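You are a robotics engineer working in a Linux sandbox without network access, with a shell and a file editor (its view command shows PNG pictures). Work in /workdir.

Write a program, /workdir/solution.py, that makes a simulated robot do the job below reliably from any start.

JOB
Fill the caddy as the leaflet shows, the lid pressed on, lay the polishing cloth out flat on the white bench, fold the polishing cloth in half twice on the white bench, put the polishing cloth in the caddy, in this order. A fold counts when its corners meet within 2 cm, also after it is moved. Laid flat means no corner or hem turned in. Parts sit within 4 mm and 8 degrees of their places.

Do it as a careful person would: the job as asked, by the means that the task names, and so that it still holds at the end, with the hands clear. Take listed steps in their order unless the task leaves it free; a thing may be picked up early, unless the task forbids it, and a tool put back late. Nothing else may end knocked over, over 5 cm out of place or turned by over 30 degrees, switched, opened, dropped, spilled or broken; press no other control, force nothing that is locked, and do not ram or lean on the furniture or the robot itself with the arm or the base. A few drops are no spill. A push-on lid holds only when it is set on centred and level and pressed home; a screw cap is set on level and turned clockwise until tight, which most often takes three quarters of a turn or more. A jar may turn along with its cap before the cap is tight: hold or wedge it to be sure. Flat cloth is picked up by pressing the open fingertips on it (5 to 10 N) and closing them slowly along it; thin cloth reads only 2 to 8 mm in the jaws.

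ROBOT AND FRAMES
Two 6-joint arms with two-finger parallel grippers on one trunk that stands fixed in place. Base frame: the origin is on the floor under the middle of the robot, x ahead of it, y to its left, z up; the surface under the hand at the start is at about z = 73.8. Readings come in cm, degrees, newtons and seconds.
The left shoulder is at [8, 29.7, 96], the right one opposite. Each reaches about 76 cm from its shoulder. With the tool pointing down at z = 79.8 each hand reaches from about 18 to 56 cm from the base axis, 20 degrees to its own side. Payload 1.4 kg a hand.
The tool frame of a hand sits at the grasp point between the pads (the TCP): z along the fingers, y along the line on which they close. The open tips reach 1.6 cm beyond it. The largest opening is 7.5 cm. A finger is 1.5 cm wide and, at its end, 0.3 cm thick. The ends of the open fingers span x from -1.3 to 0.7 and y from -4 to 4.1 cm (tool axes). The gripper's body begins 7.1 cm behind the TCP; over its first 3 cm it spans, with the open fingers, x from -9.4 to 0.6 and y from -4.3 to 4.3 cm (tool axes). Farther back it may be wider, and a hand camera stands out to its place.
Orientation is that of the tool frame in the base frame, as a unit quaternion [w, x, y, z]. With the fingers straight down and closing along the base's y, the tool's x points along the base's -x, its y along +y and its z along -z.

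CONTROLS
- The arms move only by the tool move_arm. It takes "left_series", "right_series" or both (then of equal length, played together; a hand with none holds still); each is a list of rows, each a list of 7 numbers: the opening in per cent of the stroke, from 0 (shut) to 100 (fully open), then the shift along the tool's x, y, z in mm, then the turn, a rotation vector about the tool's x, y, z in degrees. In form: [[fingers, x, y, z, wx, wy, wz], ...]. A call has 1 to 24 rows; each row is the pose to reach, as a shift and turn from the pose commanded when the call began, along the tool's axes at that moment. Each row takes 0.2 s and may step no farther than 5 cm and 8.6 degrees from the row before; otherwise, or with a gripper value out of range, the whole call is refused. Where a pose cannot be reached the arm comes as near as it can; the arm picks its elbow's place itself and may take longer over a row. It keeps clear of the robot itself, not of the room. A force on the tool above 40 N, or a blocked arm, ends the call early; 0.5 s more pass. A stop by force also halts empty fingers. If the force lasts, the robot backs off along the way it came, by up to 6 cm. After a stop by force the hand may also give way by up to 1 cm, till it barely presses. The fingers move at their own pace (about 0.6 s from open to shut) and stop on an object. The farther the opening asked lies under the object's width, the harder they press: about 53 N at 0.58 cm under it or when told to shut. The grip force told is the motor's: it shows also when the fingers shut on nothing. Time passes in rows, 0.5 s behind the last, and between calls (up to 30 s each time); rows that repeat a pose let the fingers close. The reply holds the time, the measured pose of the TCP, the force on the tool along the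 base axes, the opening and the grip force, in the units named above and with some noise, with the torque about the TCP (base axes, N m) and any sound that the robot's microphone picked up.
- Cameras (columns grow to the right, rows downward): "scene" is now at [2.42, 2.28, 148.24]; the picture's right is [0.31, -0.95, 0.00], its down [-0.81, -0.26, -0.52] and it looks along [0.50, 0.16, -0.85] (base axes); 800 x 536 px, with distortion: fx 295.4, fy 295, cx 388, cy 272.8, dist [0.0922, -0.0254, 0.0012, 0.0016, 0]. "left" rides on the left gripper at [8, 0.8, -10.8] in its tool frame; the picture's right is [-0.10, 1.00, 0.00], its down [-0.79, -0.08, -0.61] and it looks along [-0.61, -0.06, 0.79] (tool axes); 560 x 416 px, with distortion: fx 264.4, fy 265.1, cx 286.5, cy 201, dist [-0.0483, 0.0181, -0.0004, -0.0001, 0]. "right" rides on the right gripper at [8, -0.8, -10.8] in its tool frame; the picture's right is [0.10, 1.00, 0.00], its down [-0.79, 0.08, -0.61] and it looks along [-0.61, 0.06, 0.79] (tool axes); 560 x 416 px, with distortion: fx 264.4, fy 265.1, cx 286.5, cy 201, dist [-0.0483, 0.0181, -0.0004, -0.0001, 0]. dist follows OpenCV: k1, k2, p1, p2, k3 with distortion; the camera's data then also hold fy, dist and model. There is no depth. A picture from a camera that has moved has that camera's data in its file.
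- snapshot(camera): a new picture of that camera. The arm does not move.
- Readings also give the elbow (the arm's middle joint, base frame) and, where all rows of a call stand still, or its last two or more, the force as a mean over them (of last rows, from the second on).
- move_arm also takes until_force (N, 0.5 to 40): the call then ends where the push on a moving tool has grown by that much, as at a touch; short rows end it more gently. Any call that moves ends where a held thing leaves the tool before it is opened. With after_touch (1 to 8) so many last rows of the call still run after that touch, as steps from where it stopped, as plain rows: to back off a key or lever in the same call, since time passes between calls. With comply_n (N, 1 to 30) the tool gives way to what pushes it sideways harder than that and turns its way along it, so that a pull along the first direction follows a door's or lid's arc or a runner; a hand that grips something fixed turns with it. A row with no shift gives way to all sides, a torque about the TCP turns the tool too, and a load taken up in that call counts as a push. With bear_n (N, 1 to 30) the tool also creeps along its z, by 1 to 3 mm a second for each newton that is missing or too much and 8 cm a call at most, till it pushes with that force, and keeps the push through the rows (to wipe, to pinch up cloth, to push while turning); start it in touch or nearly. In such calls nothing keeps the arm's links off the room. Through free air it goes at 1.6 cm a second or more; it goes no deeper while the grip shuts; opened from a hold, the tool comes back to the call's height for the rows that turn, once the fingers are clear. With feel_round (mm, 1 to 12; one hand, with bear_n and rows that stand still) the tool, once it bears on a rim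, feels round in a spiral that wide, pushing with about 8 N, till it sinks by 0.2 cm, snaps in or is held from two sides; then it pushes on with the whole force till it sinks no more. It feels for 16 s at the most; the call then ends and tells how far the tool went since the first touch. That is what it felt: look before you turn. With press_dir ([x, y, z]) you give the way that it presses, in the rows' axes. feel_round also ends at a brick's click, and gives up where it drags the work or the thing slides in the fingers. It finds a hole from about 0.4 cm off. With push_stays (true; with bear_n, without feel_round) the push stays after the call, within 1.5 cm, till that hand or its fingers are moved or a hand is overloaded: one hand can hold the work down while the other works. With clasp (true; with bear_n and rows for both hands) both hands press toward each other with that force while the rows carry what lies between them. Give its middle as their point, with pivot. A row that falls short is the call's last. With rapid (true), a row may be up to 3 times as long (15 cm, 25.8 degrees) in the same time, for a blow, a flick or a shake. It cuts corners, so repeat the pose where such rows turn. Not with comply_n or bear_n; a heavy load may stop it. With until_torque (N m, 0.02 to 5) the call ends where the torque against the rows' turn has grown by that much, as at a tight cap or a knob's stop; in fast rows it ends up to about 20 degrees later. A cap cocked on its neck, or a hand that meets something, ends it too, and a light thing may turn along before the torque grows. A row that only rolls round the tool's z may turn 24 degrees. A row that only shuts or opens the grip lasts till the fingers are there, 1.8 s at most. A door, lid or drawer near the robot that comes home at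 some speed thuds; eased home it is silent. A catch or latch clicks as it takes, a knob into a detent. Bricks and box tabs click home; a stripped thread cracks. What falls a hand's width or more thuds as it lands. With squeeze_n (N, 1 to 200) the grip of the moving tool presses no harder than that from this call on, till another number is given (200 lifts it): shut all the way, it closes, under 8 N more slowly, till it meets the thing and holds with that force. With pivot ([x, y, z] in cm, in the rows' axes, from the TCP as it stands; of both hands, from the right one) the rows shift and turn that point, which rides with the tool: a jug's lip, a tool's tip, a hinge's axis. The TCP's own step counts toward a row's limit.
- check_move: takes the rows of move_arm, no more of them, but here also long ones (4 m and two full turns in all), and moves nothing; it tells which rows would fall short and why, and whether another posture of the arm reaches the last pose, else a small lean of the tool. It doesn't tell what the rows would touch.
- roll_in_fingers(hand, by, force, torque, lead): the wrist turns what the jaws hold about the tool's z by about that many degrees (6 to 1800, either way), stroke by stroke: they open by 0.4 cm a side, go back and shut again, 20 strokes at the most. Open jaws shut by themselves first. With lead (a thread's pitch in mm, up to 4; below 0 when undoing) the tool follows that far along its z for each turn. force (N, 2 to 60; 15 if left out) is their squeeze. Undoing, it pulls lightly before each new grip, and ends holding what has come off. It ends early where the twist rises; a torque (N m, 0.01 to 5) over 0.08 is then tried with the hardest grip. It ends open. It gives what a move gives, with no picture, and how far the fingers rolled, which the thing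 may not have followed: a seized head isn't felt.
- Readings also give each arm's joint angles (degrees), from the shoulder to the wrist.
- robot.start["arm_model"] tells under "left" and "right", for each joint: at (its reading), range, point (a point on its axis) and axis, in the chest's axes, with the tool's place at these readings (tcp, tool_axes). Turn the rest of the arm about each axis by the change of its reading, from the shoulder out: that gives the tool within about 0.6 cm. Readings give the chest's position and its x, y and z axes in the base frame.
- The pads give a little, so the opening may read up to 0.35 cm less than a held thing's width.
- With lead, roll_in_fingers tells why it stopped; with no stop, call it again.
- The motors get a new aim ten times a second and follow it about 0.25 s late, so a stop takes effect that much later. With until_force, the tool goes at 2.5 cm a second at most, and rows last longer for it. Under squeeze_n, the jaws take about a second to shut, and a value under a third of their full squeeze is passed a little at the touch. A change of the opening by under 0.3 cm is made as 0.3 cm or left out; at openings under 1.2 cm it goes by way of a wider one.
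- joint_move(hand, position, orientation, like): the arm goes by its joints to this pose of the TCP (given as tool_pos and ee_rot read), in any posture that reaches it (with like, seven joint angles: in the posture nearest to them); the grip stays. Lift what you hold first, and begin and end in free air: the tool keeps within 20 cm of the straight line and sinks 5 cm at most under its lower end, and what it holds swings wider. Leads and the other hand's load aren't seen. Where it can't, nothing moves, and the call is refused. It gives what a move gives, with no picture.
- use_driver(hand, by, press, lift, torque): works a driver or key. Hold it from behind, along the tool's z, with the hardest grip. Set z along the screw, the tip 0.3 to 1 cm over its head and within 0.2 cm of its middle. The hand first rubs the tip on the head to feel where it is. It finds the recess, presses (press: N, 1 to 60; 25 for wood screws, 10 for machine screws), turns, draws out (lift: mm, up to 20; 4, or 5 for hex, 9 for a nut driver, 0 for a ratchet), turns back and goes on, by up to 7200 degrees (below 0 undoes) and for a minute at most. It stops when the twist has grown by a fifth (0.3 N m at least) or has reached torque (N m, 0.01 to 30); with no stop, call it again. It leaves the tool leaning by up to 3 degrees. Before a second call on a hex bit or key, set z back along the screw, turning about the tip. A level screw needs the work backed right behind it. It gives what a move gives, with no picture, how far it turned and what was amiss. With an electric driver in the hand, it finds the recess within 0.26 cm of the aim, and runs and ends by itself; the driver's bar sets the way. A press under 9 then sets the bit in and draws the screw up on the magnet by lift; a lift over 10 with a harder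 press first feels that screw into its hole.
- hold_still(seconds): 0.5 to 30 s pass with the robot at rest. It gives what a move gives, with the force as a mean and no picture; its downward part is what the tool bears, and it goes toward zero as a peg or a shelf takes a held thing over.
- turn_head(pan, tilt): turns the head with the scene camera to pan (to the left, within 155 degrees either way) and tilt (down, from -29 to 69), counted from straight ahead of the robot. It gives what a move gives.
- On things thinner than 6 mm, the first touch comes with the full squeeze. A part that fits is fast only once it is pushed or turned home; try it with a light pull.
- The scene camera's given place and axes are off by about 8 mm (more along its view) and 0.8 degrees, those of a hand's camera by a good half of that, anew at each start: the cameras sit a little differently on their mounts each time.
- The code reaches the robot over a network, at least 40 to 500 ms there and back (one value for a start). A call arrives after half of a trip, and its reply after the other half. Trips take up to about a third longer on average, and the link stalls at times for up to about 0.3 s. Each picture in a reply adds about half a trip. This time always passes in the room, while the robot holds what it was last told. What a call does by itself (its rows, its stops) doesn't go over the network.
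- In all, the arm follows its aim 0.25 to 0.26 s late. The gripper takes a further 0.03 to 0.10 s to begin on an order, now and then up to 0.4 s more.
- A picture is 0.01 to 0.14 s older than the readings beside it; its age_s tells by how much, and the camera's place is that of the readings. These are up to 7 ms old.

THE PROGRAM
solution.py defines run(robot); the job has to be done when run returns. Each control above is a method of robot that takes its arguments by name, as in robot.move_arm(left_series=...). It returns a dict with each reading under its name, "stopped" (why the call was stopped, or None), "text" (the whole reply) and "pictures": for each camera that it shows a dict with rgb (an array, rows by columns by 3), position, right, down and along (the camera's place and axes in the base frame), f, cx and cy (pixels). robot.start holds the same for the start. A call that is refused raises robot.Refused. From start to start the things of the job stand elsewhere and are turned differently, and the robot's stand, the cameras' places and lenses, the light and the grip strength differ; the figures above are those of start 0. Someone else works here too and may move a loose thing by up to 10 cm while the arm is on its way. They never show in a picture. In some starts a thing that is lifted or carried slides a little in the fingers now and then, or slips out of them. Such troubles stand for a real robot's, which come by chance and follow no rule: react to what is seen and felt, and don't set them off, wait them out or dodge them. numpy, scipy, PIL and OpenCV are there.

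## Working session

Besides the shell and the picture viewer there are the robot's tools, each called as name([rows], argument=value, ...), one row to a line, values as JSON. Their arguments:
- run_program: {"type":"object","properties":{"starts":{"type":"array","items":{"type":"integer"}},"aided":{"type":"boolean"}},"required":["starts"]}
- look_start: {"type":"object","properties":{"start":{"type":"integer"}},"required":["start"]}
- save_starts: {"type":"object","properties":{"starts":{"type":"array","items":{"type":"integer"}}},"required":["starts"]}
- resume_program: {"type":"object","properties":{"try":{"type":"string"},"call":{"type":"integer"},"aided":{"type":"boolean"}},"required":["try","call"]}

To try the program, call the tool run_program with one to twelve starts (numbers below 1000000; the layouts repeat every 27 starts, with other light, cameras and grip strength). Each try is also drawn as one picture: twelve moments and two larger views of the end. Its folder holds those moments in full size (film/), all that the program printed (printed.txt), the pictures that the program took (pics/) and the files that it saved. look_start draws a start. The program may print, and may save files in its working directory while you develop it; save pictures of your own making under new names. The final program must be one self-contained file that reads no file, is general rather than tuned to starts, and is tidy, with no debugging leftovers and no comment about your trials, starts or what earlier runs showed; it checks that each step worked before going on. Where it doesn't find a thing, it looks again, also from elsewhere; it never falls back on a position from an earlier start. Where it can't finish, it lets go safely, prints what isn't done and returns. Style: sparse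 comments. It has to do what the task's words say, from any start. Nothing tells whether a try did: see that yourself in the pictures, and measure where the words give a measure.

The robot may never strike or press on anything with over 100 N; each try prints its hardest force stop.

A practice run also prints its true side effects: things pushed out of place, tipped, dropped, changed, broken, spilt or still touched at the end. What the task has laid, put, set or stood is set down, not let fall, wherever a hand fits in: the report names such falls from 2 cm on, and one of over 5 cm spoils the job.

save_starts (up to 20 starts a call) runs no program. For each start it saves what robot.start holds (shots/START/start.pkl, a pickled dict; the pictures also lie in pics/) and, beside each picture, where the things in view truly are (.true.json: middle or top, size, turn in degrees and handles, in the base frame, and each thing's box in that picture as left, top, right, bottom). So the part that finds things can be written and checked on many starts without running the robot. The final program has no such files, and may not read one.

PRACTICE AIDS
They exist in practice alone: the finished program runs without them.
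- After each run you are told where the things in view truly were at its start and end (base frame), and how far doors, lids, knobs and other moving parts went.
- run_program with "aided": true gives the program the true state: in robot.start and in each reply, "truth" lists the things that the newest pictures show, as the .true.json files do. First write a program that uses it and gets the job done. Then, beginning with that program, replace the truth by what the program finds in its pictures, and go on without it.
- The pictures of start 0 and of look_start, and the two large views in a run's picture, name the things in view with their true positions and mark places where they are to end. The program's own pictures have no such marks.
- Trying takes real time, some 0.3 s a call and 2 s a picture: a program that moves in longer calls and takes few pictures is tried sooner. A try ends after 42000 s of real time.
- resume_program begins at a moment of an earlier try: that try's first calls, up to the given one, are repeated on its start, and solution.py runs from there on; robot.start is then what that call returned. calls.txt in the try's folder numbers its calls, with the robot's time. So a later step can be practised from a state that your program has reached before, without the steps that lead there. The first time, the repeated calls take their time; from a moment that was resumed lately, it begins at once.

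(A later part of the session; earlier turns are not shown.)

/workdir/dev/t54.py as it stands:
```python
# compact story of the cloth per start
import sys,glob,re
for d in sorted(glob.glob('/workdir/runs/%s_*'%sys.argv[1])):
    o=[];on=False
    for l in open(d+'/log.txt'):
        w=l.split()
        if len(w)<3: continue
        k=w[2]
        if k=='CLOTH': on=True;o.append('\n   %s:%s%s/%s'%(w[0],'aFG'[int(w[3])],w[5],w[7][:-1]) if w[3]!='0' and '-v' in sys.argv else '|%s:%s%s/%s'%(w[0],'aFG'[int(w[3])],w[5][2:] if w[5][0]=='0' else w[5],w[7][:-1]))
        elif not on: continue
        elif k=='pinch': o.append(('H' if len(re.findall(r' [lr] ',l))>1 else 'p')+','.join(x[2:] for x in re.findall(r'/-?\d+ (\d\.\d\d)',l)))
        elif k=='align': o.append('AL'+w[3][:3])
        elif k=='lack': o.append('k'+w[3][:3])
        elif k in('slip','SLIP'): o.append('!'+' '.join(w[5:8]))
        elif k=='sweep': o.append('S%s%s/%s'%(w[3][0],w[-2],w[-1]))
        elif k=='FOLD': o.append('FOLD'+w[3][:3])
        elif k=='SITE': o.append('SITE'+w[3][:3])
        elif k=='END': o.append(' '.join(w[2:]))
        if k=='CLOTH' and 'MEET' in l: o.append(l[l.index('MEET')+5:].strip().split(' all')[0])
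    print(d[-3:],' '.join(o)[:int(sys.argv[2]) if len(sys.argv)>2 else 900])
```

run_program(starts=[171,173,174,175,177,178,181,182,183,184,186,187], aided=true)

```text
start 171: the program ran to its end; ended at 806 s after 452 calls; force stops 0; side effects: none; picture: runs/127_start171/film.png
truly, at the start (base frame, cm): caddy middle [50.2, -45.2, 75.9], turned -102.0 degrees; beeswax tin middle [47.3, -7.4, 76.6], turned 157.0 degrees; round wax brush middle [47.3, -15.4, 79.9], turned -65.0 degrees; small oil flask middle [56.3, -12.9, 78.5], turned -119.0 degrees; cork block middle [34.8, -8.0, 76.8], turned -176.0 degrees; tin lid middle [68.1, -8.0, 74.9], turned -56.0 degrees; polishing cloth middle [46.3, 16.8, 76.4], its own corners [[48.3, 12.4, 74.5], [53.8, 18.0, 75.3], [46.2, 22.1, 76.0], [32.5, 16.7, 74.5]], 24% lying open; white bench top [63.6, -11.7, 74.4], turned -99.0 degrees; caddy top [46.2, -44.3, 75.0], turned -102.0 degrees; brush stand middle [54.8, -23.5, 75.6], turned -99.0 degrees
truly, at the end (base frame, cm): caddy middle [50.2, -45.2, 75.9], turned -102.0 degrees; beeswax tin middle [62.3, -40.4, 77.2], turned 86.0 degrees; round wax brush middle [61.1, -45.4, 80.5], turned -95.0 degrees; small oil flask middle [60.2, -49.8, 79.1], turned -100.0 degrees; cork block middle [59.1, -55.0, 77.4], turned 77.0 degrees; tin lid middle [62.3, -40.4, 79.1], turned -108.0 degrees; polishing cloth middle [46.7, -44.5, 75.5], its own corners [[39.8, -48.7, 75.5], [40.5, -45.3, 75.4], [38.1, -48.9, 75.4], [38.5, -50.3, 75.1]], 26% lying open; white bench top [63.6, -11.7, 74.4], turned -99.0 degrees; caddy top [46.2, -44.3, 75.0], turned -102.0 degrees
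tin@39 lid@71 brush@96 flask@121 cork@155 a26 a55 a99 a98 a98 F50 G25 G25 MEET [3.5 1.5] all 5.4 xy 5.4 real 1528s

start 173: the program ran to its end; ended at 1949 s after 952 calls; force stops 0; side effects: none; picture: runs/127_start173/film.png
truly, at the start (base frame, cm): caddy middle [40.9, -38.5, 75.8], turned -95.0 degrees; beeswax tin middle [56.3, -0.8, 76.5], turned -13.0 degrees; round wax brush middle [55.5, -12.2, 79.8], turned -153.0 degrees; small oil flask middle [45.5, -15.3, 78.4], turned 97.0 degrees; cork block middle [29.2, -5.1, 76.7], turned -17.0 degrees; tin lid middle [38.6, -8.2, 74.8], turned 20.0 degrees; polishing cloth middle [49.4, 21.3, 76.6], its own corners [[52.6, 16.6, 74.3], [58.5, 20.8, 76.5], [50.3, 25.4, 80.9], [38.0, 20.9, 74.4]], 20% lying open; white bench top [59.8, -10.3, 74.3], turned -102.0 degrees; caddy top [36.9, -38.2, 74.8], turned -95.0 degrees; brush stand middle [50.3, -21.6, 75.5], turned -102.0 degrees
truly, at the end (base frame, cm): caddy middle [40.9, -38.5, 75.8], turned -95.0 degrees; beeswax tin middle [52.4, -32.3, 77.1], turned -50.0 degrees; round wax brush middle [51.8, -37.5, 80.4], turned 171.0 degrees; small oil flask middle [51.4, -41.9, 79.0], turned 22.0 degrees; cork block middle [50.8, -47.2, 77.3], turned -95.0 degrees; tin lid middle [52.4, -32.3, 78.9], turned -15.0 degrees; polishing cloth middle [46.9, 7.4, 74.5], its own corners [[64.5, 18.0, 74.8], [56.7, -9.2, 75.6], [29.4, -3.6, 75.0], [35.9, 24.7, 74.3]], 95% lying open; white bench top [59.8, -10.3, 74.3], turned -102.0 degrees; caddy top [36.9, -38.2, 74.8], turned -95.0 degrees
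KeyError: 'enough'
tin@50 lid@74 brush@97 flask@130 cork@159 a22 a53 a83 a95 a96 a98 a98 F49 G26 G26 605:the cloth's hem wasn't gripped G26 680:the cloth's hem wasn't gripped G26 a33 a29 817:the cloth wasn't gripped a28 a34 a97 a97 a97 real 3798s

start 174: the program ran to its end; ended at 973 s after 514 calls; force stops 0; side effects: none; picture: runs/127_start174/film.png
truly, at the start (base frame, cm): caddy middle [54.9, -23.7, 74.9], turned -92.0 degrees; beeswax tin middle [47.8, -2.1, 75.6], turned 151.0 degrees; round wax brush middle [65.9, 7.0, 78.9], turned -70.0 degrees; small oil flask middle [36.9, 10.6, 77.5], turned -22.0 degrees; cork block middle [43.4, 9.9, 75.8], turned -169.0 degrees; tin lid middle [62.6, 24.2, 73.9], turned 97.0 degrees; polishing cloth middle [47.9, 31.0, 75.2], its own corners [[51.7, 28.7, 73.5], [55.8, 34.8, 75.3], [45.5, 33.2, 78.7], [35.4, 24.7, 73.5]], 26% lying open; white bench top [65.2, 10.0, 73.4], turned -83.0 degrees; caddy top [50.9, -23.6, 74.0], turned -92.0 degrees; brush stand middle [60.0, -3.8, 74.6], turned -83.0 degrees
truly, at the end (base frame, cm): caddy middle [54.9, -23.8, 74.9], turned -92.0 degrees; beeswax tin middle [66.1, -17.0, 76.2], turned 127.0 degrees; round wax brush middle [65.7, -22.2, 79.5], turned -122.0 degrees; small oil flask middle [65.6, -26.8, 78.1], turned -23.0 degrees; cork block middle [65.3, -32.1, 76.4], turned 87.0 degrees; tin lid middle [66.1, -17.0, 78.1], turned 37.0 degrees; polishing cloth middle [51.4, -23.1, 74.6], its own corners [[43.1, -27.8, 74.3], [43.0, -27.8, 74.1], [43.5, -29.3, 74.1], [43.2, -27.8, 74.6]], 27% lying open; white bench top [65.2, 10.0, 73.4], turned -83.0 degrees; caddy top [50.9, -23.6, 74.0], turned -92.0 degrees
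tin@39 lid@95 brush@150 flask@178 cork@204 a27 a69 252:the cloth wasn't where it had been seen a69 a85 a99 a99 F51 G27 G27 MEET [0.3 1.6] all 1.6 xy 1.6 real 1624s

start 175: the program ran to its end; ended at 1261 s after 488 calls; force stops 0; side effects: none; picture: runs/127_start175/film.png
truly, at the start (base frame, cm): caddy middle [46.6, -20.2, 74.6], turned -76.0 degrees; beeswax tin middle [49.7, 26.5, 75.3], turned -121.0 degrees; round wax brush middle [31.2, -4.3, 78.6], turned 30.0 degrees; small oil flask middle [47.0, 7.0, 77.3], turned -4.0 degrees; cork block middle [35.0, 3.6, 75.5], turned 107.0 degrees; tin lid middle [38.8, 22.8, 73.7], turned -49.0 degrees; polishing cloth middle [34.1, 40.9, 75.1], its own corners [[38.1, 38.1, 73.2], [41.9, 45.0, 75.2], [31.1, 41.5, 78.5], [23.0, 36.2, 73.2]], 21% lying open; white bench top [56.2, 13.3, 73.1], turned -80.0 degrees; caddy top [42.7, -21.1, 73.7], turned -76.0 degrees; brush stand middle [51.7, -0.7, 74.3], turned -80.0 degrees
truly, at the end (base frame, cm): caddy middle [46.6, -20.2, 74.6], turned -76.0 degrees; beeswax tin middle [55.3, -10.7, 75.9], turned -155.0 degrees; round wax brush middle [56.5, -15.7, 79.2], turned -7.0 degrees; small oil flask middle [57.7, -20.1, 77.9], turned 40.0 degrees; cork block middle [58.9, -25.3, 76.1], turned 103.0 degrees; tin lid middle [55.3, -10.7, 77.8], turned -84.0 degrees; polishing cloth middle [43.6, -1.4, 75.2], its own corners [[51.0, -7.3, 73.6], [45.4, -13.5, 77.0], [39.0, -5.8, 73.2], [44.6, 15.8, 74.7]], 45% lying open; white bench top [56.2, 13.3, 73.1], turned -80.0 degrees; caddy top [42.7, -21.2, 73.7], turned -76.0 degrees
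ValueError: min() iterable argument is empty
tin@42 lid@79 brush@107 flask@128 cork@150 a24 a39 a98 a97 a97 244:the cloth lies badly for folding a97 a95 a95 a97 a94 a70 a99 a96 a96 a97 a94 real 1882s

start 177: the program ran to its end; ended at 1115 s after 560 calls; force stops 0; side effects: none; picture: runs/127_start177/film.png
truly, at the start (base frame, cm): caddy middle [42.0, -32.1, 75.0], turned -91.0 degrees; beeswax tin middle [47.7, 8.4, 75.7], turned -109.0 degrees; round wax brush middle [41.1, -14.2, 79.0], turned 171.0 degrees; small oil flask middle [57.3, 1.2, 77.6], turned -19.0 degrees; cork block middle [32.7, -3.9, 75.9], turned -162.0 degrees; tin lid middle [52.4, -6.5, 74.0], turned 87.0 degrees; polishing cloth middle [43.3, 31.1, 75.7], its own corners [[43.6, 26.4, 73.6], [51.1, 28.6, 74.5], [40.0, 34.3, 77.9], [31.0, 33.4, 73.6]], 20% lying open; white bench top [58.6, -1.3, 73.5], turned -89.0 degrees; caddy top [38.0, -32.0, 74.1], turned -91.0 degrees; brush stand middle [51.9, -14.5, 74.7], turned -89.0 degrees
truly, at the end (base frame, cm): caddy middle [42.0, -32.1, 75.0], turned -91.0 degrees; beeswax tin middle [52.8, -25.2, 76.3], turned -141.0 degrees; round wax brush middle [52.8, -30.4, 79.6], turned 150.0 degrees; small oil flask middle [52.7, -35.0, 78.2], turned 13.0 degrees; cork block middle [52.6, -40.2, 76.5], turned 89.0 degrees; tin lid middle [52.8, -25.2, 78.2], turned 46.0 degrees; polishing cloth middle [38.1, -31.6, 74.5], its own corners [[44.6, -38.8, 75.4], [43.9, -39.7, 74.7], [43.9, -39.7, 74.3], [44.9, -38.8, 74.6]], 26% lying open; white bench top [58.6, -1.3, 73.5], turned -89.0 degrees; caddy top [38.0, -32.0, 74.1], turned -91.0 degrees
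tin@42 lid@95 brush@119 flask@140 cork@199 a22 a61 a97 a97 F51 463:the cloth's hem wasn't gripped F50 G26 G27 MEET [0.9 0.4] all 1.6 xy 1.3 real 1947s

start 178: the program ran to its end; ended at 844 s after 429 calls; force stops 0; side effects: none; picture: runs/127_start178/film.png
truly, at the start (base frame, cm): caddy middle [54.6, -19.7, 75.8], turned 94.0 degrees; beeswax tin middle [45.6, 10.5, 76.5], turned 48.0 degrees; round wax brush middle [62.1, 10.4, 79.8], turned 76.0 degrees; small oil flask middle [38.2, 17.0, 78.4], turned -49.0 degrees; cork block middle [54.8, 17.4, 76.7], turned 5.0 degrees; tin lid middle [36.6, 6.4, 74.8], turned 66.0 degrees; polishing cloth middle [34.1, 41.0, 76.8], its own corners [[36.5, 37.6, 74.4], [43.2, 41.5, 76.1], [31.9, 45.0, 78.7], [22.1, 39.5, 74.4]], 18% lying open; white bench top [57.1, 13.8, 74.3], turned -76.0 degrees; caddy top [58.6, -19.4, 74.9], turned 94.0 degrees; brush stand middle [53.6, -0.5, 75.5], turned -76.0 degrees; leaflet middle [74.6, 19.9, 87.5], turned -76.0 degrees
truly, at the end (base frame, cm): caddy middle [54.7, -19.7, 75.8], turned 94.0 degrees; beeswax tin middle [44.2, -27.7, 77.1], turned 11.0 degrees; round wax brush middle [44.0, -22.4, 80.4], turned 38.0 degrees; small oil flask middle [43.7, -17.8, 79.0], turned -86.0 degrees; cork block middle [43.3, -12.5, 77.3], turned -86.0 degrees; tin lid middle [44.2, -27.7, 79.0], turned 39.0 degrees; polishing cloth middle [59.4, -19.3, 75.5], its own corners [[51.6, -25.9, 75.0], [53.7, -27.1, 75.6], [52.3, -25.5, 75.8], [52.9, -26.8, 75.2]], 26% lying open; white bench top [57.1, 13.8, 74.3], turned -76.0 degrees; caddy top [58.7, -19.5, 74.9], turned 94.0 degrees
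tin@43 lid@71 brush@112 flask@142 cork@170 a20 a54 a99 a98 a99 F51 G26 G26 G26 MEET [1.6 2.1] all 2.5 xy 2.4 real 1307s

start 181: the program ran to its end; ended at 1938 s after 1082 calls; force stops 0; side effects: none; picture: runs/127_start181/film.png
truly, at the start (base frame, cm): caddy middle [44.8, -38.7, 74.6], turned -86.0 degrees; beeswax tin middle [57.2, -14.7, 75.3], turned 81.0 degrees; round wax brush middle [58.4, -0.9, 78.6], turned -18.0 degrees; small oil flask middle [34.5, 8.4, 77.3], turned -97.0 degrees; cork block middle [37.7, -6.4, 75.5], turned -164.0 degrees; tin lid middle [46.6, -6.4, 73.7], turned 155.0 degrees; polishing cloth middle [42.0, 18.4, 75.6], its own corners [[45.0, 15.0, 73.2], [53.0, 18.5, 73.7], [42.2, 22.4, 76.3], [28.8, 17.0, 73.2]], 21% lying open; white bench top [56.6, -7.5, 73.1], turned -96.0 degrees; caddy top [40.8, -39.0, 73.7], turned -86.0 degrees; brush stand middle [48.4, -19.7, 74.3], turned -96.0 degrees
truly, at the end (base frame, cm): caddy middle [44.8, -38.7, 74.6], turned -86.0 degrees; beeswax tin middle [54.9, -30.7, 75.9], turned 56.0 degrees; round wax brush middle [55.5, -36.0, 79.2], turned -52.0 degrees; small oil flask middle [55.8, -40.4, 77.9], turned -59.0 degrees; cork block middle [56.1, -45.9, 76.1], turned 92.0 degrees; tin lid middle [54.9, -30.7, 77.8], turned -11.0 degrees; polishing cloth middle [41.6, -38.2, 74.4], its own corners [[34.0, -43.8, 74.3], [33.9, -43.9, 74.4], [33.9, -43.6, 73.8], [33.7, -44.1, 74.0]], 26% lying open; white bench top [56.6, -7.5, 73.1], turned -96.0 degrees; caddy top [40.8, -39.0, 73.7], turned -86.0 degrees
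 place for the lid wasn't reached lid@219 brush@249 265:the flask has slipped 290:the flask has slipped 312:the flask has slipped 337:the flask has slipped 363:the flask has slipped 389:the flask has slipped 415:the flask has slipped flask@485 585:the cork didn't go into its pocket cork@640 a21 a48 a60 a99 a98 a98 893:the cloth's hem wasn't gripped a98 a98 F50 G26 G26 MEET [0.2 0.6] all 0.7 xy 0.5 real 2758s

start 182: the program ran to its end; ended at 1409 s after 602 calls; force stops 0; side effects: none; picture: runs/127_start182/film.png
truly, at the start (base frame, cm): caddy middle [54.7, -29.8, 75.8], turned -99.0 degrees; beeswax tin middle [55.5, 11.2, 76.5], turned 168.0 degrees; round wax brush middle [65.0, -6.9, 79.8], turned -145.0 degrees; small oil flask middle [67.5, 3.7, 78.4], turned -41.0 degrees; cork block middle [44.9, -8.5, 76.7], turned 156.0 degrees; tin lid middle [49.4, 1.6, 74.8], turned 81.0 degrees; polishing cloth middle [46.5, 22.4, 76.4], its own corners [[51.8, 20.7, 74.3], [56.8, 24.5, 77.0], [46.6, 27.8, 77.2], [34.5, 20.6, 74.3]], 21% lying open; white bench top [63.6, 0.8, 74.3], turned -89.0 degrees; caddy top [50.8, -29.2, 74.8], turned -99.0 degrees; brush stand middle [56.9, -12.3, 75.5], turned -89.0 degrees
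truly, at the end (base frame, cm): caddy middle [54.8, -29.7, 75.8], turned -99.0 degrees; beeswax tin middle [66.7, -24.2, 77.1], turned 130.0 degrees; round wax brush middle [66.2, -29.3, 80.4], turned -163.0 degrees; small oil flask middle [65.0, -33.8, 79.0], turned -60.0 degrees; cork block middle [64.2, -39.3, 77.3], turned 81.0 degrees; tin lid middle [66.7, -24.2, 78.9], turned 43.0 degrees; polishing cloth middle [51.2, -29.5, 75.6], its own corners [[42.1, -31.4, 75.7], [42.1, -32.1, 75.7], [41.4, -32.2, 74.9], [41.8, -32.6, 75.7]], 26% lying open; white bench top [63.6, 0.8, 74.3], turned -89.0 degrees; caddy top [50.8, -29.1, 74.8], turned -99.0 degrees
tin@37 lid@61 brush@110 flask@156 cork@191 a21 a59 a99 a99 a99 372:the cloth's hem wasn't gripped a99 a99 386:the left arm has no free way a99 a99 a99 F50 G27 G27 MEET [0.7 1. ] all 1.3 xy 1.2 real 2293s

start 183: the program ran to its end; ended at 1365 s after 631 calls; force stops 0; side effects: none; picture: runs/127_start183/film.png
truly, at the start (base frame, cm): caddy middle [48.9, -29.8, 75.4], turned 85.0 degrees; beeswax tin middle [57.4, 13.4, 76.1], turned -168.0 degrees; round wax brush middle [56.5, -3.1, 79.4], turned -52.0 degrees; small oil flask middle [39.2, 1.6, 78.0], turned 110.0 degrees; cork block middle [48.6, -1.1, 76.3], turned -41.0 degrees; tin lid middle [36.3, 15.2, 74.4], turned 3.0 degrees; polishing cloth middle [41.7, 32.4, 76.2], its own corners [[44.0, 28.5, 74.0], [51.4, 32.6, 75.7], [41.0, 37.0, 75.3], [31.4, 27.8, 74.0]], 19% lying open; white bench top [59.1, 3.0, 73.9], turned -87.0 degrees; caddy top [52.8, -30.2, 74.5], turned 85.0 degrees; brush stand middle [52.9, -10.3, 75.1], turned -87.0 degrees
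truly, at the end (base frame, cm): caddy middle [48.9, -29.8, 75.4], turned 85.0 degrees; beeswax tin middle [37.5, -35.9, 76.7], turned 146.0 degrees; round wax brush middle [38.5, -30.8, 80.0], turned -88.0 degrees; small oil flask middle [38.5, -26.3, 78.6], turned 134.0 degrees; cork block middle [38.9, -21.0, 76.9], turned -95.0 degrees; tin lid middle [37.5, -35.9, 78.6], turned -63.0 degrees; polishing cloth middle [52.8, -29.3, 75.1], its own corners [[45.1, -35.5, 75.5], [44.3, -34.1, 75.2], [44.7, -34.4, 74.6], [44.1, -32.9, 75.0]], 26% lying open; white bench top [59.1, 3.0, 73.9], turned -87.0 degrees; caddy top [52.9, -30.2, 74.5], turned 85.0 degrees
tin@44 lid@68 brush@90 flask@113 cork@150 a19 a61 a74 a99 a99 390:the cloth's hem wasn't gripped a99 a96 a96 a99 a99 F51 G26 G26 MEET [1.6 1.7] all 2.8 xy 2.8 real 2289s

start 184: the program ran to its end; ended at 331 s after 179 calls; force stops 0; side effects: none; picture: runs/127_start184/film.png
truly, at the start (base frame, cm): caddy middle [37.8, -38.7, 74.8], turned -92.0 degrees; beeswax tin middle [59.3, -17.8, 75.5], turned -5.0 degrees; round wax brush middle [40.4, -19.7, 78.8], turned 166.0 degrees; small oil flask middle [34.5, -13.6, 77.4], turned -110.0 degrees; cork block middle [64.3, 2.1, 75.7], turned 156.0 degrees; tin lid middle [40.7, 4.2, 73.8], turned -155.0 degrees; polishing cloth middle [47.4, 19.4, 75.9], its own corners [[50.7, 15.6, 73.3], [56.8, 23.1, 76.2], [46.9, 23.5, 75.7], [34.1, 18.7, 73.3]], 22% lying open; white bench top [58.3, -10.1, 73.3], turned -98.0 degrees; caddy top [33.8, -38.5, 73.8], turned -92.0 degrees; brush stand middle [49.7, -22.1, 74.5], turned -98.0 degrees
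truly, at the end (base frame, cm): caddy middle [37.8, -38.7, 74.8], turned -92.0 degrees; beeswax tin middle [48.9, -31.9, 76.1], turned -28.0 degrees; round wax brush middle [48.7, -37.0, 79.4], turned 144.0 degrees; small oil flask middle [48.6, -41.4, 78.0], turned 168.0 degrees; cork block middle [63.1, -4.1, 75.7], turned 156.0 degrees; tin lid middle [48.9, -31.9, 77.9], turned 112.0 degrees; polishing cloth middle [47.4, 19.4, 75.9], its own corners [[50.7, 15.6, 73.3], [56.8, 23.1, 76.2], [46.9, 23.5, 75.7], [34.1, 18.7, 73.3]], 22% lying open; white bench top [58.3, -10.1, 73.3], turned -98.0 degrees; caddy top [33.8, -38.5, 73.8], turned -92.0 degrees
Stopped, as the cork isn't in its place. Not packed: cork, cloth.
tin@35 lid@73 brush@94 flask@113 116:the cork wasn't where it had been seen 121:the cork wasn't where it had been seen 127:the cork has moved 134:the cork has moved 142:the cork has moved 148:the cork has moved 154:the cork has moved 162:the cork has moved 168:the cork has moved MEET [10.1 13.9] all 23.3 xy 23.1 real 444s

start 186: the program ran to its end; ended at 1003 s after 454 calls; force stops 0; side effects: none; picture: runs/127_start186/film.png
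truly, at the start (base frame, cm): caddy middle [55.7, -30.8, 75.3], turned -94.0 degrees; beeswax tin middle [62.5, 6.9, 76.0], turned -14.0 degrees; round wax brush middle [51.8, 1.2, 79.3], turned 156.0 degrees; small oil flask middle [45.8, 6.7, 77.9], turned -110.0 degrees; cork block middle [42.5, -6.4, 76.2], turned -166.0 degrees; tin lid middle [60.6, -3.2, 74.3], turned 165.0 degrees; polishing cloth middle [38.9, 26.7, 75.8], its own corners [[41.6, 23.4, 73.9], [46.4, 29.5, 76.1], [38.6, 29.1, 80.4], [26.7, 23.9, 73.9]], 22% lying open; white bench top [62.0, 0.2, 73.8], turned -88.0 degrees; caddy top [51.7, -30.5, 74.4], turned -94.0 degrees; sawdust sack middle [39.3, -77.2, 82.9]; black bag middle [18.9, -81.0, 80.2]; brush stand middle [55.6, -13.1, 75.0], turned -88.0 degrees
truly, at the end (base frame, cm): caddy middle [55.7, -30.8, 75.3], turned -94.0 degrees; beeswax tin middle [67.0, -24.4, 76.6], turned -59.0 degrees; round wax brush middle [66.6, -29.7, 79.9], turned 121.0 degrees; small oil flask middle [66.3, -34.2, 78.5], turned -105.0 degrees; cork block middle [65.8, -39.5, 76.8], turned 85.0 degrees; tin lid middle [67.0, -24.4, 78.5], turned 131.0 degrees; polishing cloth middle [50.5, -30.9, 75.0], its own corners [[41.5, -34.0, 75.9], [45.3, -30.2, 74.7], [44.5, -31.5, 74.7], [41.5, -34.4, 75.1]], 26% lying open; white bench top [62.0, 0.2, 73.8], turned -88.0 degrees; caddy top [51.7, -30.5, 74.4], turned -94.0 degrees
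tin@39 lid@69 brush@96 flask@136 cork@161 a22 a51 a88 a97 a97 F49 G25 MEET [0.9 1.5] all 5.7 xy 5.7 real 1708s

start 187: the program ran to its end; ended at 1063 s after 581 calls; force stops 0; side effects: none; picture: runs/127_start187/film.png
truly, at the start (base frame, cm): caddy middle [55.5, -10.3, 75.0], turned -68.0 degrees; beeswax tin middle [47.1, 21.1, 75.7], turned -92.0 degrees; round wax brush middle [49.2, 6.9, 79.0], turned -82.0 degrees; small oil flask middle [53.1, 31.2, 77.6], turned 85.0 degrees; cork block middle [57.8, 18.7, 75.9], turned -178.0 degrees; tin lid middle [38.9, 32.1, 74.0], turned -63.0 degrees; polishing cloth middle [33.8, 46.8, 75.3], its own corners [[37.6, 44.6, 73.5], [41.2, 51.4, 74.9], [32.2, 49.4, 79.1], [23.4, 39.8, 73.5]], 25% lying open; white bench top [60.8, 22.2, 73.5], turned -76.0 degrees; caddy top [51.8, -11.8, 74.0], turned -68.0 degrees; brush stand middle [57.2, 8.0, 74.7], turned -76.0 degrees
truly, at the end (base frame, cm): caddy middle [55.5, -10.3, 75.0], turned -68.0 degrees; beeswax tin middle [62.9, 0.3, 76.3], turned -111.0 degrees; round wax brush middle [64.7, -4.5, 79.6], turned -101.0 degrees; small oil flask middle [66.4, -8.7, 78.2], turned 25.0 degrees; cork block middle [68.3, -13.6, 76.5], turned 112.0 degrees; tin lid middle [62.9, 0.3, 78.1], turned -143.0 degrees; polishing cloth middle [52.5, 26.0, 74.3], its own corners [[42.5, 21.3, 73.6], [49.5, 13.2, 73.8], [39.4, 27.6, 73.5], [56.1, 42.6, 73.5]], 45% lying open; white bench top [60.8, 22.2, 73.5], turned -76.0 degrees; caddy top [51.8, -11.8, 74.0], turned -68.0 degrees; leaflet middle [78.7, 20.9, 86.7], turned -76.0 degrees; brush stand middle [57.2, 8.0, 74.7], turned -76.0 degrees
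KeyError: 'enough'
e left arm has no free way a50 533:the left arm has no free way a48 551:the left arm has no free way a48 556:the left arm has no free way a48 570:the left arm has no free way a47 575:the left arm has no free way a47 576:the left arm has no free way a47 577:the left arm has no free way a47 578:the left arm has no free way a47 579:the left arm has no free way a47 580:the left arm has no free way a47 real 1671s
```

```bash
cd /workdir/dev && python t54.py 127 1100; python t53.py 127; cat /tmp/a.txt /tmp/b.txt | egrep '^(9|10|11|12|23|24|25|26) '
```

```text
171 |158:a26/15.6 SITE7.5 p35 p31 |211:a55/9.3 p24 p33 |255:a99/0.6 AL1.7 |272:a98/0.9 k1.4 |283:a98/0.8 FOLD6.6 Sl0.20/1.30 Sr0.20/1.20 |336:F50/0.3 [1.6 1.5] FOLD2.8 Sl0.20/1.20 Sl0.24/1.00 Sl0.29/1.60 |404:G25/0.1 [2.9 1.3] FOLDinf |414:G25/0.2 [2.9 1.5] FOLD0.7 Sr0.59/2.40 END MEET [3.5 1.5] all 5.4 xy 5.4
173 |162:a22/17.1 SITE6.6 p20 p16 |214:a53/13.1 p20 p18 |255:a83/6.8 H27,22 |285:a95/1.2 H24,27 |317:a96/1.2 H27,25 |349:a98/0.7 k0.6 |353:a98/0.7 FOLD3.6 Sl6.97/0.00 Sl0.25/1.50 Sr6.97/0.20 Sr6.99/0.00 Sr6.99/0.00 Sr0.24/0.00 |460:F49/0.1 [2.3 1.9] FOLD54. Sr0.18/1.50 Sr0.20/1.80 Sr0.29/1.40 |524:G26/0.6 [2.8 2.3] FOLDinf |534:G26/0.4 [2.4 1.6] FOLD2.4 Sr0.35/2.10 Sr0.34/2.40 Sr0.34/2.10 Sr0.35/2.20 !hem wasn't gripped |608:G26/0.5 [2.3 1. ] FOLD2.5 Sr0.34/2.40 Sr0.34/2.00 Sr0.34/1.70 Sr0.34/1.40 !hem wasn't gripped |683:G26/0.5 [2.4 1.1] SITE6.5 p53 p27 |726:a33/11.9 p13 p22 |771:a29/15.8 p00 p00 p00 !wasn't gripped |819:a28/15.9 p34 p27 |858:a34/14.9 p13 p20 |907:a97/1.2 H27,27 |938:a97/0.8 k2.1 k0.2 |950:a97/1.2
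174 |207:a27/12.0 SITE6.8 p25 p40 |250:a69/9.6 !wasn't where it |254:a69/9.6 p25 p32 |298:a85/6.0 H25,25 |330:a99/0.4 k0.3 |334:a99/0.4 FOLD2.5 Sl6.95/0.00 Sl6.95/0.00 Sl0.22/0.70 Sr6.95/0.10 Sr7.02/0.40 Sr0.22/0.40 |435:F51/0.2 [1.9 2. ] FOLD0.2 Sl0.29/1.00 |468:G27/0.4 [0.5 2. ] FOLDinf |477:G27/0.6 [0.4 2. ] FOLD0.4 Sr0.47/3.30 END MEET [0.3 1.6] all 1.6 xy 1.6
175 |153:a24/15.6 SITE19. p16 |176:a39/14.1 p20 p20 |221:a98/0.5 AL-2. |236:a97/0.7 k0.1 k0.3 |244:a97/0.7 FOLDinf !lies badly for |245:a97/0.7 SITE18. AL5.9 |260:a95/1.2 k0.1 k0.3 |268:a95/1.2 H26,24 |306:a97/0.6 AL-2. |321:a94/1.7 k0.8 k5.7 |350:a70/12.4 p20 p18 |388:a99/0.4 AL1.4 |402:a96/1.7 k1.7 k0.3 k0.2 |419:a96/1.5 H24,24 |455:a97/0.8 AL-2. |469:a94/1.7 k0.9 k-6.
177 |203:a22/15.4 SITE5.9 p00 p28 p22 |258:a61/11.0 p28 p28 |299:a97/0.6 k0.8 k0.8 |317:a97/0.8 FOLD1.6 Sl6.96/0.00 Sl6.96/0.00 Sl0.20/1.60 Sr0.20/1.20 |395:F51/0.2 [1.1 1.8] FOLD0.0 Sl7.04/0.70 Sl7.04/0.30 Sl0.20/0.70 Sl0.20/0.30 !hem wasn't gripped |466:F50/0.3 [0.8 1.8] FOLD0.0 Sl7.00/0.50 Sl0.28/0.80 |513:G26/0.4 [1.2 0.5] FOLDinf |523:G27/0.6 [1.1 0.4] FOLD0.7 Sr0.48/2.90 END MEET [0.9 0.4] all 1.6 xy 1.3
178 |173:a20/16.0 SITE10. p17 |199:a54/13.1 p17 p20 |245:a99/0.4 AL0.6 |261:a98/0.8 k0.2 k1.3 k0.3 |281:a99/0.6 FOLD5.4 Sl0.20/1.70 Sr0.20/1.60 |334:F51/0.4 [2.  3.1] FOLD1.9 Sl0.27/1.60 |369:G26/0.3 [2.1 2.5] FOLDinf |380:G26/0.3 [2.2 2.5] FOLD5.1 |391:G26/0.4 [2.1 2.5] FOLD2.6 Sr0.54/2.70 END MEET [1.6 2.1] all 2.5 xy 2.4
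181 |644:a21/17.0 SITE6.0 p24 p21 |701:a48/16.5 p28 p00 p21 |761:a60/13.4 p21 p21 |803:a99/0.3 AL0.2 |819:a98/0.6 k0.3 |823:a98/0.6 FOLD4.3 Sl6.89/0.70 Sl0.00/0.70 Sl0.00/0.60 Sl0.00/0.60 !hem wasn't gripped |897:a98/0.6 SITE6.0 k0.3 |901:a98/0.6 FOLD4.3 Sr7.03/0.00 Sr0.21/1.40 Sl7.00/0.00 Sl7.00/0.50 Sl0.21/1.30 |998:F50/0.1 [1.7 0.8] FOLD3.2 Sl0.28/1.50 |1034:G26/0.2 [0.6 0.8] FOLDinf |1043:G26/0.3 [0.7 0.8] FOLD0.7 Sr0.49/2.60 END MEET [0.2 0.6] all 0.7 xy 0.5
182 |194:a21/15.3 SITE4.9 p34 p19 |246:a59/14.9 p27 p23 |286:a99/0.3 AL-8. |302:a99/0.5 k1.5 |313:a99/0.5 FOLD2.3 Sl7.14/0.00 Sl6.95/0.00 Sl6.95/0.00 Sl0.00/0.00 !hem wasn't gripped |376:a99/0.5 SITE5.6 k0.6 |383:a99/0.5 FOLD3.7 !arm has no |396:a99/0.5 SITE5.6 H23,27 |429:a99/0.4 k0.5 |433:a99/0.4 FOLD3.5 Sr0.23/1.20 Sl7.03/0.10 Sl7.03/0.00 Sl7.03/0.00 Sl0.19/0.00 |524:F50/0.1 [2.2 0.8] FOLD1.8 Sl0.27/1.30 |556:G27/0.4 [0.7 1. ] FOLDinf |565:G27/0.5 [0.6 1.1] FOLD0.3 Sr0.46/2.80 END MEET [0.7 1. ] all 1.3 xy 1.2
183 |152:a19/19.6 SITE5.1 p00 p24 p00 p65 |232:a61/7.3 p27 p24 |269:a74/6.6 p24 p27 |312:a99/0.4 k0.6 k2.0 k0.1 k0.2 |329:a99/0.3 FOLD5.5 Sl6.97/0.00 Sl6.97/0.00 Sl6.97/0.00 Sl0.00/0.00 !hem wasn't gripped |394:a99/0.3 SITE5.9 AL-10 |410:a96/1.5 k-0. |417:a96/1.5 p27 p27 |464:a99/0.3 k0.2 k0.0 k0.5 |473:a99/0.3 FOLD3.2 Sr7.04/0.30 Sr0.20/1.30 Sl6.97/0.50 Sl0.20/0.70 |551:F51/0.1 [2.3 1.1] FOLD1.7 Sl0.31/1.50 |584:G26/0.3 [1.4 0.8] FOLDinf |594:G26/0.3 [1.5 0.9] FOLD1.9 Sr0.44/3.30 END MEET [1.6 1.7] all 2.8 xy 2.8
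184 
186 |165:a22/16.7 SITE4.8 p31 p61 |210:a51/11.3 p22 p25 |252:a88/2.8 H20,23 |288:a97/0.8 k0.4 k0.5 k0.3 |297:a97/0.8 FOLD2.0 Sl7.02/0.70 Sl0.20/0.70 Sr0.20/1.50 |363:F49/0.2 [0.8 1.3] FOLD1.0 Sl6.97/0.80 Sl0.29/1.00 |414:G25/0.1 [1.1 1.4] FOLD4.2 Sr0.52/3.50 END MEET [0.9 1.5] all 5.7 xy 5.7
187 |279:a26/12.5 SITE21. p18 |303:a37/16.0 p25 |326:a32/18.0 p00 p22 p40 |388:a50/15.2 !arm has no |389:a50/15.2 p00 p00 p00 !wasn't gripped |438:a50/15.0 p25 !arm has no |456:a50/15.8 p00 p00 p00 !wasn't gripped |504:a50/16.2 !arm has no |505:a50/16.2 p00 p18 !arm has no |538:a48/15.2 p15 !arm has no |556:a48/15.2 !arm has no |557:a48/15.3 p32 !arm has no |575:a47/16.2 !arm has no |576:a47/16.2 !arm has no |577:a47/16.4 !arm has no |578:a47/16.3 !arm has no |579:a47/16.2 !arm has no |580:a47/16.3 !arm has no |581:a47/16.2
127_start173 ['r', 't0', 'a10'] G [-1.1  0.1  0.8] [0.  0.  3.4] [-0.4 -3.6  0.8] [ 0.9 -2.6  2.4]
127_start174 ['l', 't12', 'a10'] G [-1.6  1.2  0.3] [0.  0.  0.1] [ 0.1 -0.2  0.3] [ 0.5 -0.3  0.6]
                                  S [-1.5  0.5  0.1] [0.  0.  0.1] [0.  0.1 0.3] [0.  0.2 0.6]
127_start177 ['l', 't12', 'a10'] G [-0.9  1.4  0.3] [0.  0.  0.1] [-0.1 -0.2  0.5] [-0.7  0.6  1.2]
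                                  S [-1.   1.   0.5] [0.  0.  0.2] [0.  0.  0.6] [-0.7  1.   1.3]
127_start178 ['l', 't24', 'a10'] G [-0.7  1.9  0.5] [0.  0.  0.1] [-0.7  1.9  0.6] [1.  0.1 1.1]
                                  S [-1.   1.3  0.3] [0.  0.  0.1] [-1.3  2.1  0.7] [0.4 0.8 0.9]
127_start181 ['l', 't24', 'a10'] G [0.  0.8 0.1] [0.  0.  0.3] [0.6 0.2 0.8] [ 0.4 -0.4  1. ]
                                  S [0.2 0.5 0.1] [0.  0.  0.3] [0.3 0.3 0.6] [0.2 0.2 0.7]
127_start182 ['l', 't24', 'a10'] G [-0.6  0.   0.1] [0.  0.  0.9] [ 1.4 -0.8  1. ] [ 0.9 -0.6  1.5]
                                  S [ 0.4 -0.4  0. ] [0.  0.  0.8] [1.2 0.2 0.8] [0.6 0.3 0.8]
127_start183 ['l', 't12', 'a10'] G [-0.1  0.7  0.7] [0.  0.  0.5] [ 0.8 -0.6  1.3] [-0.1  0.2  2.1]
                                  S [ 1.4 -0.8  0.5] [0.  0.  0.1] [ 0.3 -0.4  0.7] [-1.1  0.5  1. ]
G median [-0.7  0.8  0.3] [0.  0.  0.3] [ 0.1 -0.2  0.8] [ 0.5 -0.3  1.2]
  xy [3.8 2.6 1.8 2.5 1.3 2.2 1.6] 3D [4.5 2.6 1.8 2.5 1.6 2.3 1.7]
  comp xy [3.4 1.  1.5 2.2 0.8 1.4 1.6] 3D [4.3 1.  1.9 2.3 1.2 1.5 1.9]
S median [-0.4  0.5  0.2] [0.  0.  0.2] [0.1 0.1 0.7] [0.1 0.4 0.8]
  xy [1.6 1.4 2.5 0.5 1.2 2.8] 3D [1.6 1.6 2.5 0.7 1.3 2.9]
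  comp xy [1.1 1.  2.4 0.6 1.2 3.3] 3D [1.1 1.5 2.5 0.8 1.4 3.3]
9 7.4 [51  5] -19 40s  F1 3.7 l t12 r t24 pin t36 tow 16 |F2 2.6 l t24 a10 at [42 24] in -109 pin t24 |inf shove 1.4 l -75 [0 0] |stow 0.3 r t12 a0 at [33 -6] in 85 pin t46 45s
10 7.2 [48  3] -25 65s  F1 3.0 l t12 r t24 pin t36 tow 16 |F2 1.8 l t24 a10 at [41 22] in -115 pin t24 |stow 1.9 r t12 a0 at [ 42 -10] in 155 pin t46 66s
11 6.4 [48  7] -12 46s  F1 4.1 l t12 r t24 pin t36 tow 16 |F2 3.1 l t24 a10 at [37 25] in -101 pin t24 |inf shove 2.2 l -54 [0 0] |stow 1.1 r t12 a0 at [35 -7] in 113 pin t46 57s
12 6.7 [48 19] -3 4s  F1 1.9 l t12 r t24 pin t36 tow 16 |F2 0.9 l t12 a10 at [35 34] in -92 pin t24 |inf shove 1.8 l -82 [0 0] |stow 0.3 r t12 a0 at [34  4] in 94 pin t46 10s
23 17.8 [44 12] -4 57s  F1 4.1 r t12 l t24 pin t36 tow 12 |F2 3.0 l t24 a10 at [34 28] in -94 pin t24 |inf shove 2.3 l -85 [0 0] |stow 1.4 r t12 a0 at [33 -1] in 90 pin t46 67s
24 6.6 [45 17] -8 13s  F1 1.5 l t12 r t24 pin t36 tow 12 |F2 0.4 l t12 a10 at [37 33] in -98 pin t24 |inf shove 1.2 l -77 [0 0] |stow 0.3 r t12 a0 at [34  2] in 94 pin t46 18s
25 26.2 [46 25] 4 8s  F1 6.1 l t12 r t24 pin t36 tow 12 |F2 0.5 l t12 a10 at [34 40] in -86 pin t46 |inf shove 2.2 l -86 [-4 -4] |stow 0.4 r t12 a0 at [33  5] in 97 pin t46 14s
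26 65.8 [ 40 -31] 36 57s  F1 inf  57s
```

```bash
cd /workdir/dev && for s in 171 186 183 173; do echo == $s; grep -E ' (T|FOLD) ' ../runs/127_start$s/log.txt | tail -n +1 | grep -v -E 'T . under 7?6?\.[0-9]+ tip.* b -?36' | tail -14 | cut -c1-210; done; cat mt.py sh.py
```

```text
== 171
336 569s FOLD 2.85 l t24 a10 at [43 24] in -111 pin t24
354 608s T l under 6.95 tip [10.0 4.9 3.2] b -42 l 0 0[16.0 0.6 0.5] 1[16.3 2.0 1.7] 
370 636s T l under 7.00 tip [10.0 4.9 2.7] b -42 l 0 
387 665s T l under 6.95 tip [9.8 4.9 2.4] b -42 l 0 0[16.4 1.1 0.1] 
393 673s T l lift 0.29 tip [11.0 4.0 2.0] b -42 l 0 
398 690s T l down 0.29 tip [9.1 2.1 1.8] b 28 l 0 0[12.7 1.7 0.6] 1[9.8 2.0 0.6] 2[13.6 0.1 0.9] 3[14.8 0.8 0.1] 
401 694s T l off 5.15 tip [9.4 0.1 9.6] b 0 l 0 0[12.7 1.6 0.5] 1[9.8 2.0 0.5] 2[13.7 0.1 0.7] 3[14.8 0.6 0.1] MEET [2.9 1.3] all 5.2 xy 5.2
404 699s FOLD inf 
414 729s FOLD 0.70 r t12 a0 at [35 -6] in 86 pin t46
428 757s T r under 6.95 tip [4.3 4.2 2.7] b 45 l 0 0[1.5 3.0 1.2] 1[1.9 5.4 0.5] 2[-0.1 2.5 2.0] 3[0.3 1.7 2.4] 
434 766s T r lift 0.57 tip [2.9 3.0 3.0] b 45 l 0 0[2.1 2.7 4.0] 1[1.9 5.1 2.6] 2[0.8 2.5 5.1] 3[1.0 1.8 5.0] 
438 776s T r lift 0.57 tip [7.0 6.9 29.1] b 20 l 0 0[6.4 7.1 30.4] 1[5.7 9.0 28.4] 2[5.5 7.5 31.8] 3[5.7 6.7 31.9] 
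445 799s T r down 0.57 tip [3.4 3.3 3.0] b 45 l 0 0[2.4 3.2 4.1] 1[2.1 5.7 2.6] 2[1.1 3.1 5.1] 3[1.4 2.4 5.0] 
448 803s T r off 3.98 tip [2.1 1.9 9.9] b 0 l 0 0[1.7 1.7 1.1] 1[1.7 5.2 1.0] 2[0.1 1.2 1.0] 3[0.7 -0.1 0.7] MEET [3.5 1.5] all 5.4 xy 5.4
== 186
356 768s T l down 0.20 tip [3.4 1.2 2.4] b -3 l 0 1[2.0 1.2 3.6] 2[0.2 0.2 0.2] 
359 774s T l off 6.35 tip [3.4 -0.7 9.0] b 0 l 0 1[1.5 -0.1 0.3] 2[0.2 0.2 0.2] MEET [0.8 1.3] all 29.5 xy 29.5
363 788s FOLD 1.09 l t12 a10 at [39 30] in -111 pin t24
382 833s T l under 6.97 tip [9.8 5.1 2.9] b -42 l 0 1[15.8 2.6 0.4] 2[15.9 1.4 0.3] 
397 864s T l under 7.00 tip [9.9 4.8 2.5] b -42 l 0 1[16.0 2.3 0.3] 2[16.2 1.4 0.3] 
403 875s T l lift 0.27 tip [10.5 2.7 2.4] b -42 l 0 1[16.3 2.8 1.8] 
409 896s T l down 0.29 tip [9.1 1.9 2.4] b 40 l 0 0[13.1 -0.5 1.0] 1[8.5 1.6 0.4] 2[9.9 1.2 0.4] 3[13.7 -0.1 0.3] 
412 902s T l off 4.48 tip [9.8 0.1 9.7] b 0 l 0 0[13.1 -0.5 1.1] 1[8.5 1.6 0.5] 2[9.8 1.3 0.4] 3[13.7 -0.1 0.3] MEET [1.1 1.4] all 5.5 xy 5.5
414 908s FOLD 4.23 r t24 a0 at [41 -2] in 159 pin t46
430 945s T r under 7.04 tip [4.2 4.7 2.4] b 45 l 0 0[-2.4 3.7 2.6] 1[0.5 6.4 0.3] 2[-0.2 5.1 0.4] 3[-2.6 2.7 1.7] 
436 956s T r lift 0.52 tip [3.2 3.2 2.6] b 45 l 0 0[-1.3 4.1 5.8] 1[0.6 6.4 1.6] 2[0.4 5.6 2.7] 3[-1.6 3.3 5.1] 
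440 968s T r lift 0.52 tip [7.1 7.0 28.7] b 4 l 2 0[5.3 9.9 32.2] 1[4.8 9.6 27.1] 2[5.0 9.3 28.4] 3[4.6 8.9 32.2] 
447 993s T r down 0.52 tip [2.9 3.5 2.9] b 45 l 0 0[-1.3 4.7 6.6] 1[0.8 7.1 2.5] 2[0.5 6.2 3.5] 3[-1.6 3.9 5.8] 
450 998s T r off 4.01 tip [2.2 2.0 10.0] b 0 l 0 0[-2.7 2.8 2.1] 1[0.8 6.9 0.9] 2[0.1 5.6 0.9] 3[-2.7 2.4 1.3] MEET [0.9 1.5] all 5.7 xy 5.7
== 183
544 1135s T r down 0.20 tip [1.9 2.5 2.2] b 3 l 0 2[-0.4 2.3 4.7] 3[0.4 1.1 1.5] 
547 1140s T r off 6.36 tip [1.8 0.7 8.7] b 0 l 1 2[-0.8 0.6 1.7] 3[0.2 1.0 1.3] MEET [2.3 1.1] all 29.0 xy 29.0
551 1154s FOLD 1.76 l t12 a10 at [35 31] in -96 pin t24
568 1195s T l under 6.97 tip [10.1 4.9 2.9] b -42 l 0 0[14.7 2.1 1.5] 1[13.4 3.6 3.0] 
574 1206s T l lift 0.31 tip [9.8 2.2 2.5] b -42 l 0 0[14.2 2.3 3.3] 1[13.4 2.6 3.9] 
579 1224s T l down 0.31 tip [9.4 2.1 2.6] b 28 l 0 0[13.9 1.1 3.3] 1[13.2 0.9 3.2] 2[13.7 0.3 1.2] 3[13.8 1.0 1.0] 
582 1229s T l off 5.07 tip [9.3 0.3 9.0] b 0 l 0 0[14.0 0.5 2.1] 1[13.1 -0.3 1.3] 2[13.9 0.3 0.5] 3[14.0 1.0 0.7] MEET [1.4 0.8] all 1.7 xy 1.6
584 1234s FOLD inf 
594 1274s FOLD 1.95 r t0 a0 at [34  0] in 95 pin t46
609 1309s T r under 6.97 tip [4.4 4.2 2.9] b 45 l 0 0[-0.4 0.8 3.0] 1[-1.4 2.0 2.3] 2[-0.8 1.4 1.4] 3[-0.2 1.4 1.4] 
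615 1320s T r lift 0.44 tip [2.8 2.9 2.7] b 45 l 0 0[0.1 0.8 5.2] 1[-0.8 2.3 4.9] 2[-0.5 1.6 3.9] 3[-1.5 3.6 2.0] 
619 1331s T r lift 0.44 tip [6.8 6.5 29.8] b 20 l 1 0[4.5 5.9 33.2] 1[3.4 7.2 32.6] 2[3.5 6.2 32.0] 3[2.1 7.4 29.5] 
626 1355s T r down 0.44 tip [3.3 3.2 2.9] b 45 l 0 0[1.1 1.9 6.0] 1[0.2 3.5 5.4] 2[0.4 2.9 4.9] 3[-0.5 5.2 2.9] 
629 1360s T r off 4.05 tip [2.1 2.3 10.0] b 0 l 0 0[0.0 1.1 1.6] 1[-0.9 2.5 1.3] 2[-0.5 2.2 0.7] 3[-1.3 3.6 1.1] MEET [1.6 1.7] all 2.8 xy 2.8
== 173
514 1016s T r lift 0.29 tip [11.0 4.0 2.6] b 42 l 0 2[15.1 2.4 1.0] 3[14.7 3.7 3.0] 
519 1034s T r down 0.29 tip [9.4 1.9 2.3] b 40 l 0 0[12.9 1.7 2.2] 1[13.5 2.4 0.4] 2[10.9 3.9 2.4] 3[12.6 2.0 3.0] 
522 1038s T r off 6.54 tip [9.3 0.6 8.9] b 0 l 41 0[12.3 2.8 3.4] 1[13.4 2.9 0.8] 2[11.4 0.2 2.4] 3[12.7 -0.8 0.8] MEET [2.8 2.3] all 4.5 xy 3.8
524 1044s FOLD inf 
534 1078s FOLD 2.49 r t24 a0 at [39  2] in 106 pin t46
549 1110s T r under 7.04 tip [4.3 4.3 2.6] b 45 l 0 0[-0.9 4.0 3.0] 1[-0.8 3.8 0.6] 2[0.7 1.4 2.3] 3[0.4 0.9 2.4] 
565 1140s T r under 7.03 tip [4.3 4.3 2.6] b 45 l 0 0[-1.1 4.2 3.1] 1[-1.1 4.0 0.9] 2[0.8 1.2 2.3] 3[0.2 0.8 2.6] 
581 1168s T r under 7.03 tip [4.4 4.3 2.6] b 45 l 0 0[-1.1 4.3 3.2] 1[-1.1 4.1 1.0] 2[0.6 1.3 2.4] 3[0.1 0.9 2.6] 
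597 1197s T r under 7.04 tip [4.5 4.4 2.6] b 45 l 0 0[-1.3 4.3 3.2] 1[-1.1 4.1 1.0] 2[0.7 1.2 2.6] 3[0.1 0.9 2.7] 
608 1220s FOLD 2.50 r t24 a0 at [39  2] in 107 pin t46
624 1252s T r under 7.04 tip [4.4 4.3 2.7] b 45 l 0 0[-1.4 4.7 3.3] 1[-1.1 4.5 1.0] 2[0.6 1.5 2.3] 3[0.1 1.1 2.6] 
640 1281s T r under 7.04 tip [4.4 4.2 2.8] b 45 l 0 0[-1.6 4.5 3.3] 1[-1.1 4.3 1.0] 2[0.5 1.3 2.4] 3[0.1 0.9 2.7] 
656 1310s T r under 7.03 tip [4.5 4.1 2.7] b 45 l 0 0[-1.6 4.5 3.3] 1[-1.2 4.2 1.0] 2[0.5 1.2 2.4] 3[-0.1 0.8 2.7] 
672 1340s T r under 7.04 tip [4.5 4.3 2.8] b 45 l 0 0[-1.6 4.6 3.3] 1[-1.1 4.3 1.0] 2[0.7 1.3 2.6] 3[-0.0 0.9 2.8] 
# montage: per start, images from the last first fold on.  mt.py run kinds count scale starts...
import sys,glob,os,cv2,numpy as np
run,kinds,count,H=int(sys.argv[1]),sys.argv[2],int(sys.argv[3]),int(sys.argv[4]);rows=[]
for s in sys.argv[5:]:
    s,*at=s.split(':');d='/workdir/runs/%03d_start%s/'%(run,s)
    n=int(at[0]) if at else int([l for l in open(d+'log.txt') if ' FOLD ' in l and ' tow ' in l][-1].split()[0])
    F=sorted([(int(os.path.basename(f)[1:].split('_')[0].split('.')[0]),f) for f in glob.glob(d+'[%s][0-9]*.jpg'%kinds)]);row=[]
    for k,f in [x for x in F if x[0]>=n][:count]:
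        im=cv2.imread(f)
        if 'top' in f: im=im[:,50:380]
        if os.path.basename(f)[0]=='k': im=im[40:280,40:280]
        im=cv2.resize(im,None,fx=H/im.shape[0],fy=H/im.shape[0]);cv2.putText(im,'%s %d'%(s,k),(3,13),0,.45,(255,0,255),1);row.append(im)
    rows.append(np.hstack(row))
W=max(r.shape[1] for r in rows);cv2.imwrite('/workdir/v/a.png',np.vstack([np.pad(r,((0,0),(0,W-r.shape[1]),(0,0))) for r in rows]))
from lib import *
# sh.py cols scale run:start:call,call ...
ims=[]
for a in sys.argv[3:]:
    n,s,c=a.split(':');d=run_dir(n,s)
    for k in c.split(','):
        if '-' in k and k[0].isdigit():
            lo,hi=map(int,k.split('-'));ks=[x for x in looks(d) if lo<=x<=hi]
        elif k.isdigit(): ks=[int(k)]
        else:
            ims+=[label(cv2.imread(f)[:,:,::-1],os.path.basename(f)[:-4]) for f in sorted(glob.glob(f'{d}/{k}*.jpg'))];continue
        for x in ks:
            im=get_view(d,x).rgb
            if im.shape[1]==800: im=im[20:436,120:680]
            ims.append(label(im,f'{s}:{x}'))
montage(ims,int(sys.argv[1]),scale=float(sys.argv[2]))
```

```bash
cd /workdir/dev && python mt.py 127 kmc 9 190 186:360 171:350 183:551 173:490
```

```text
(no output)
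```

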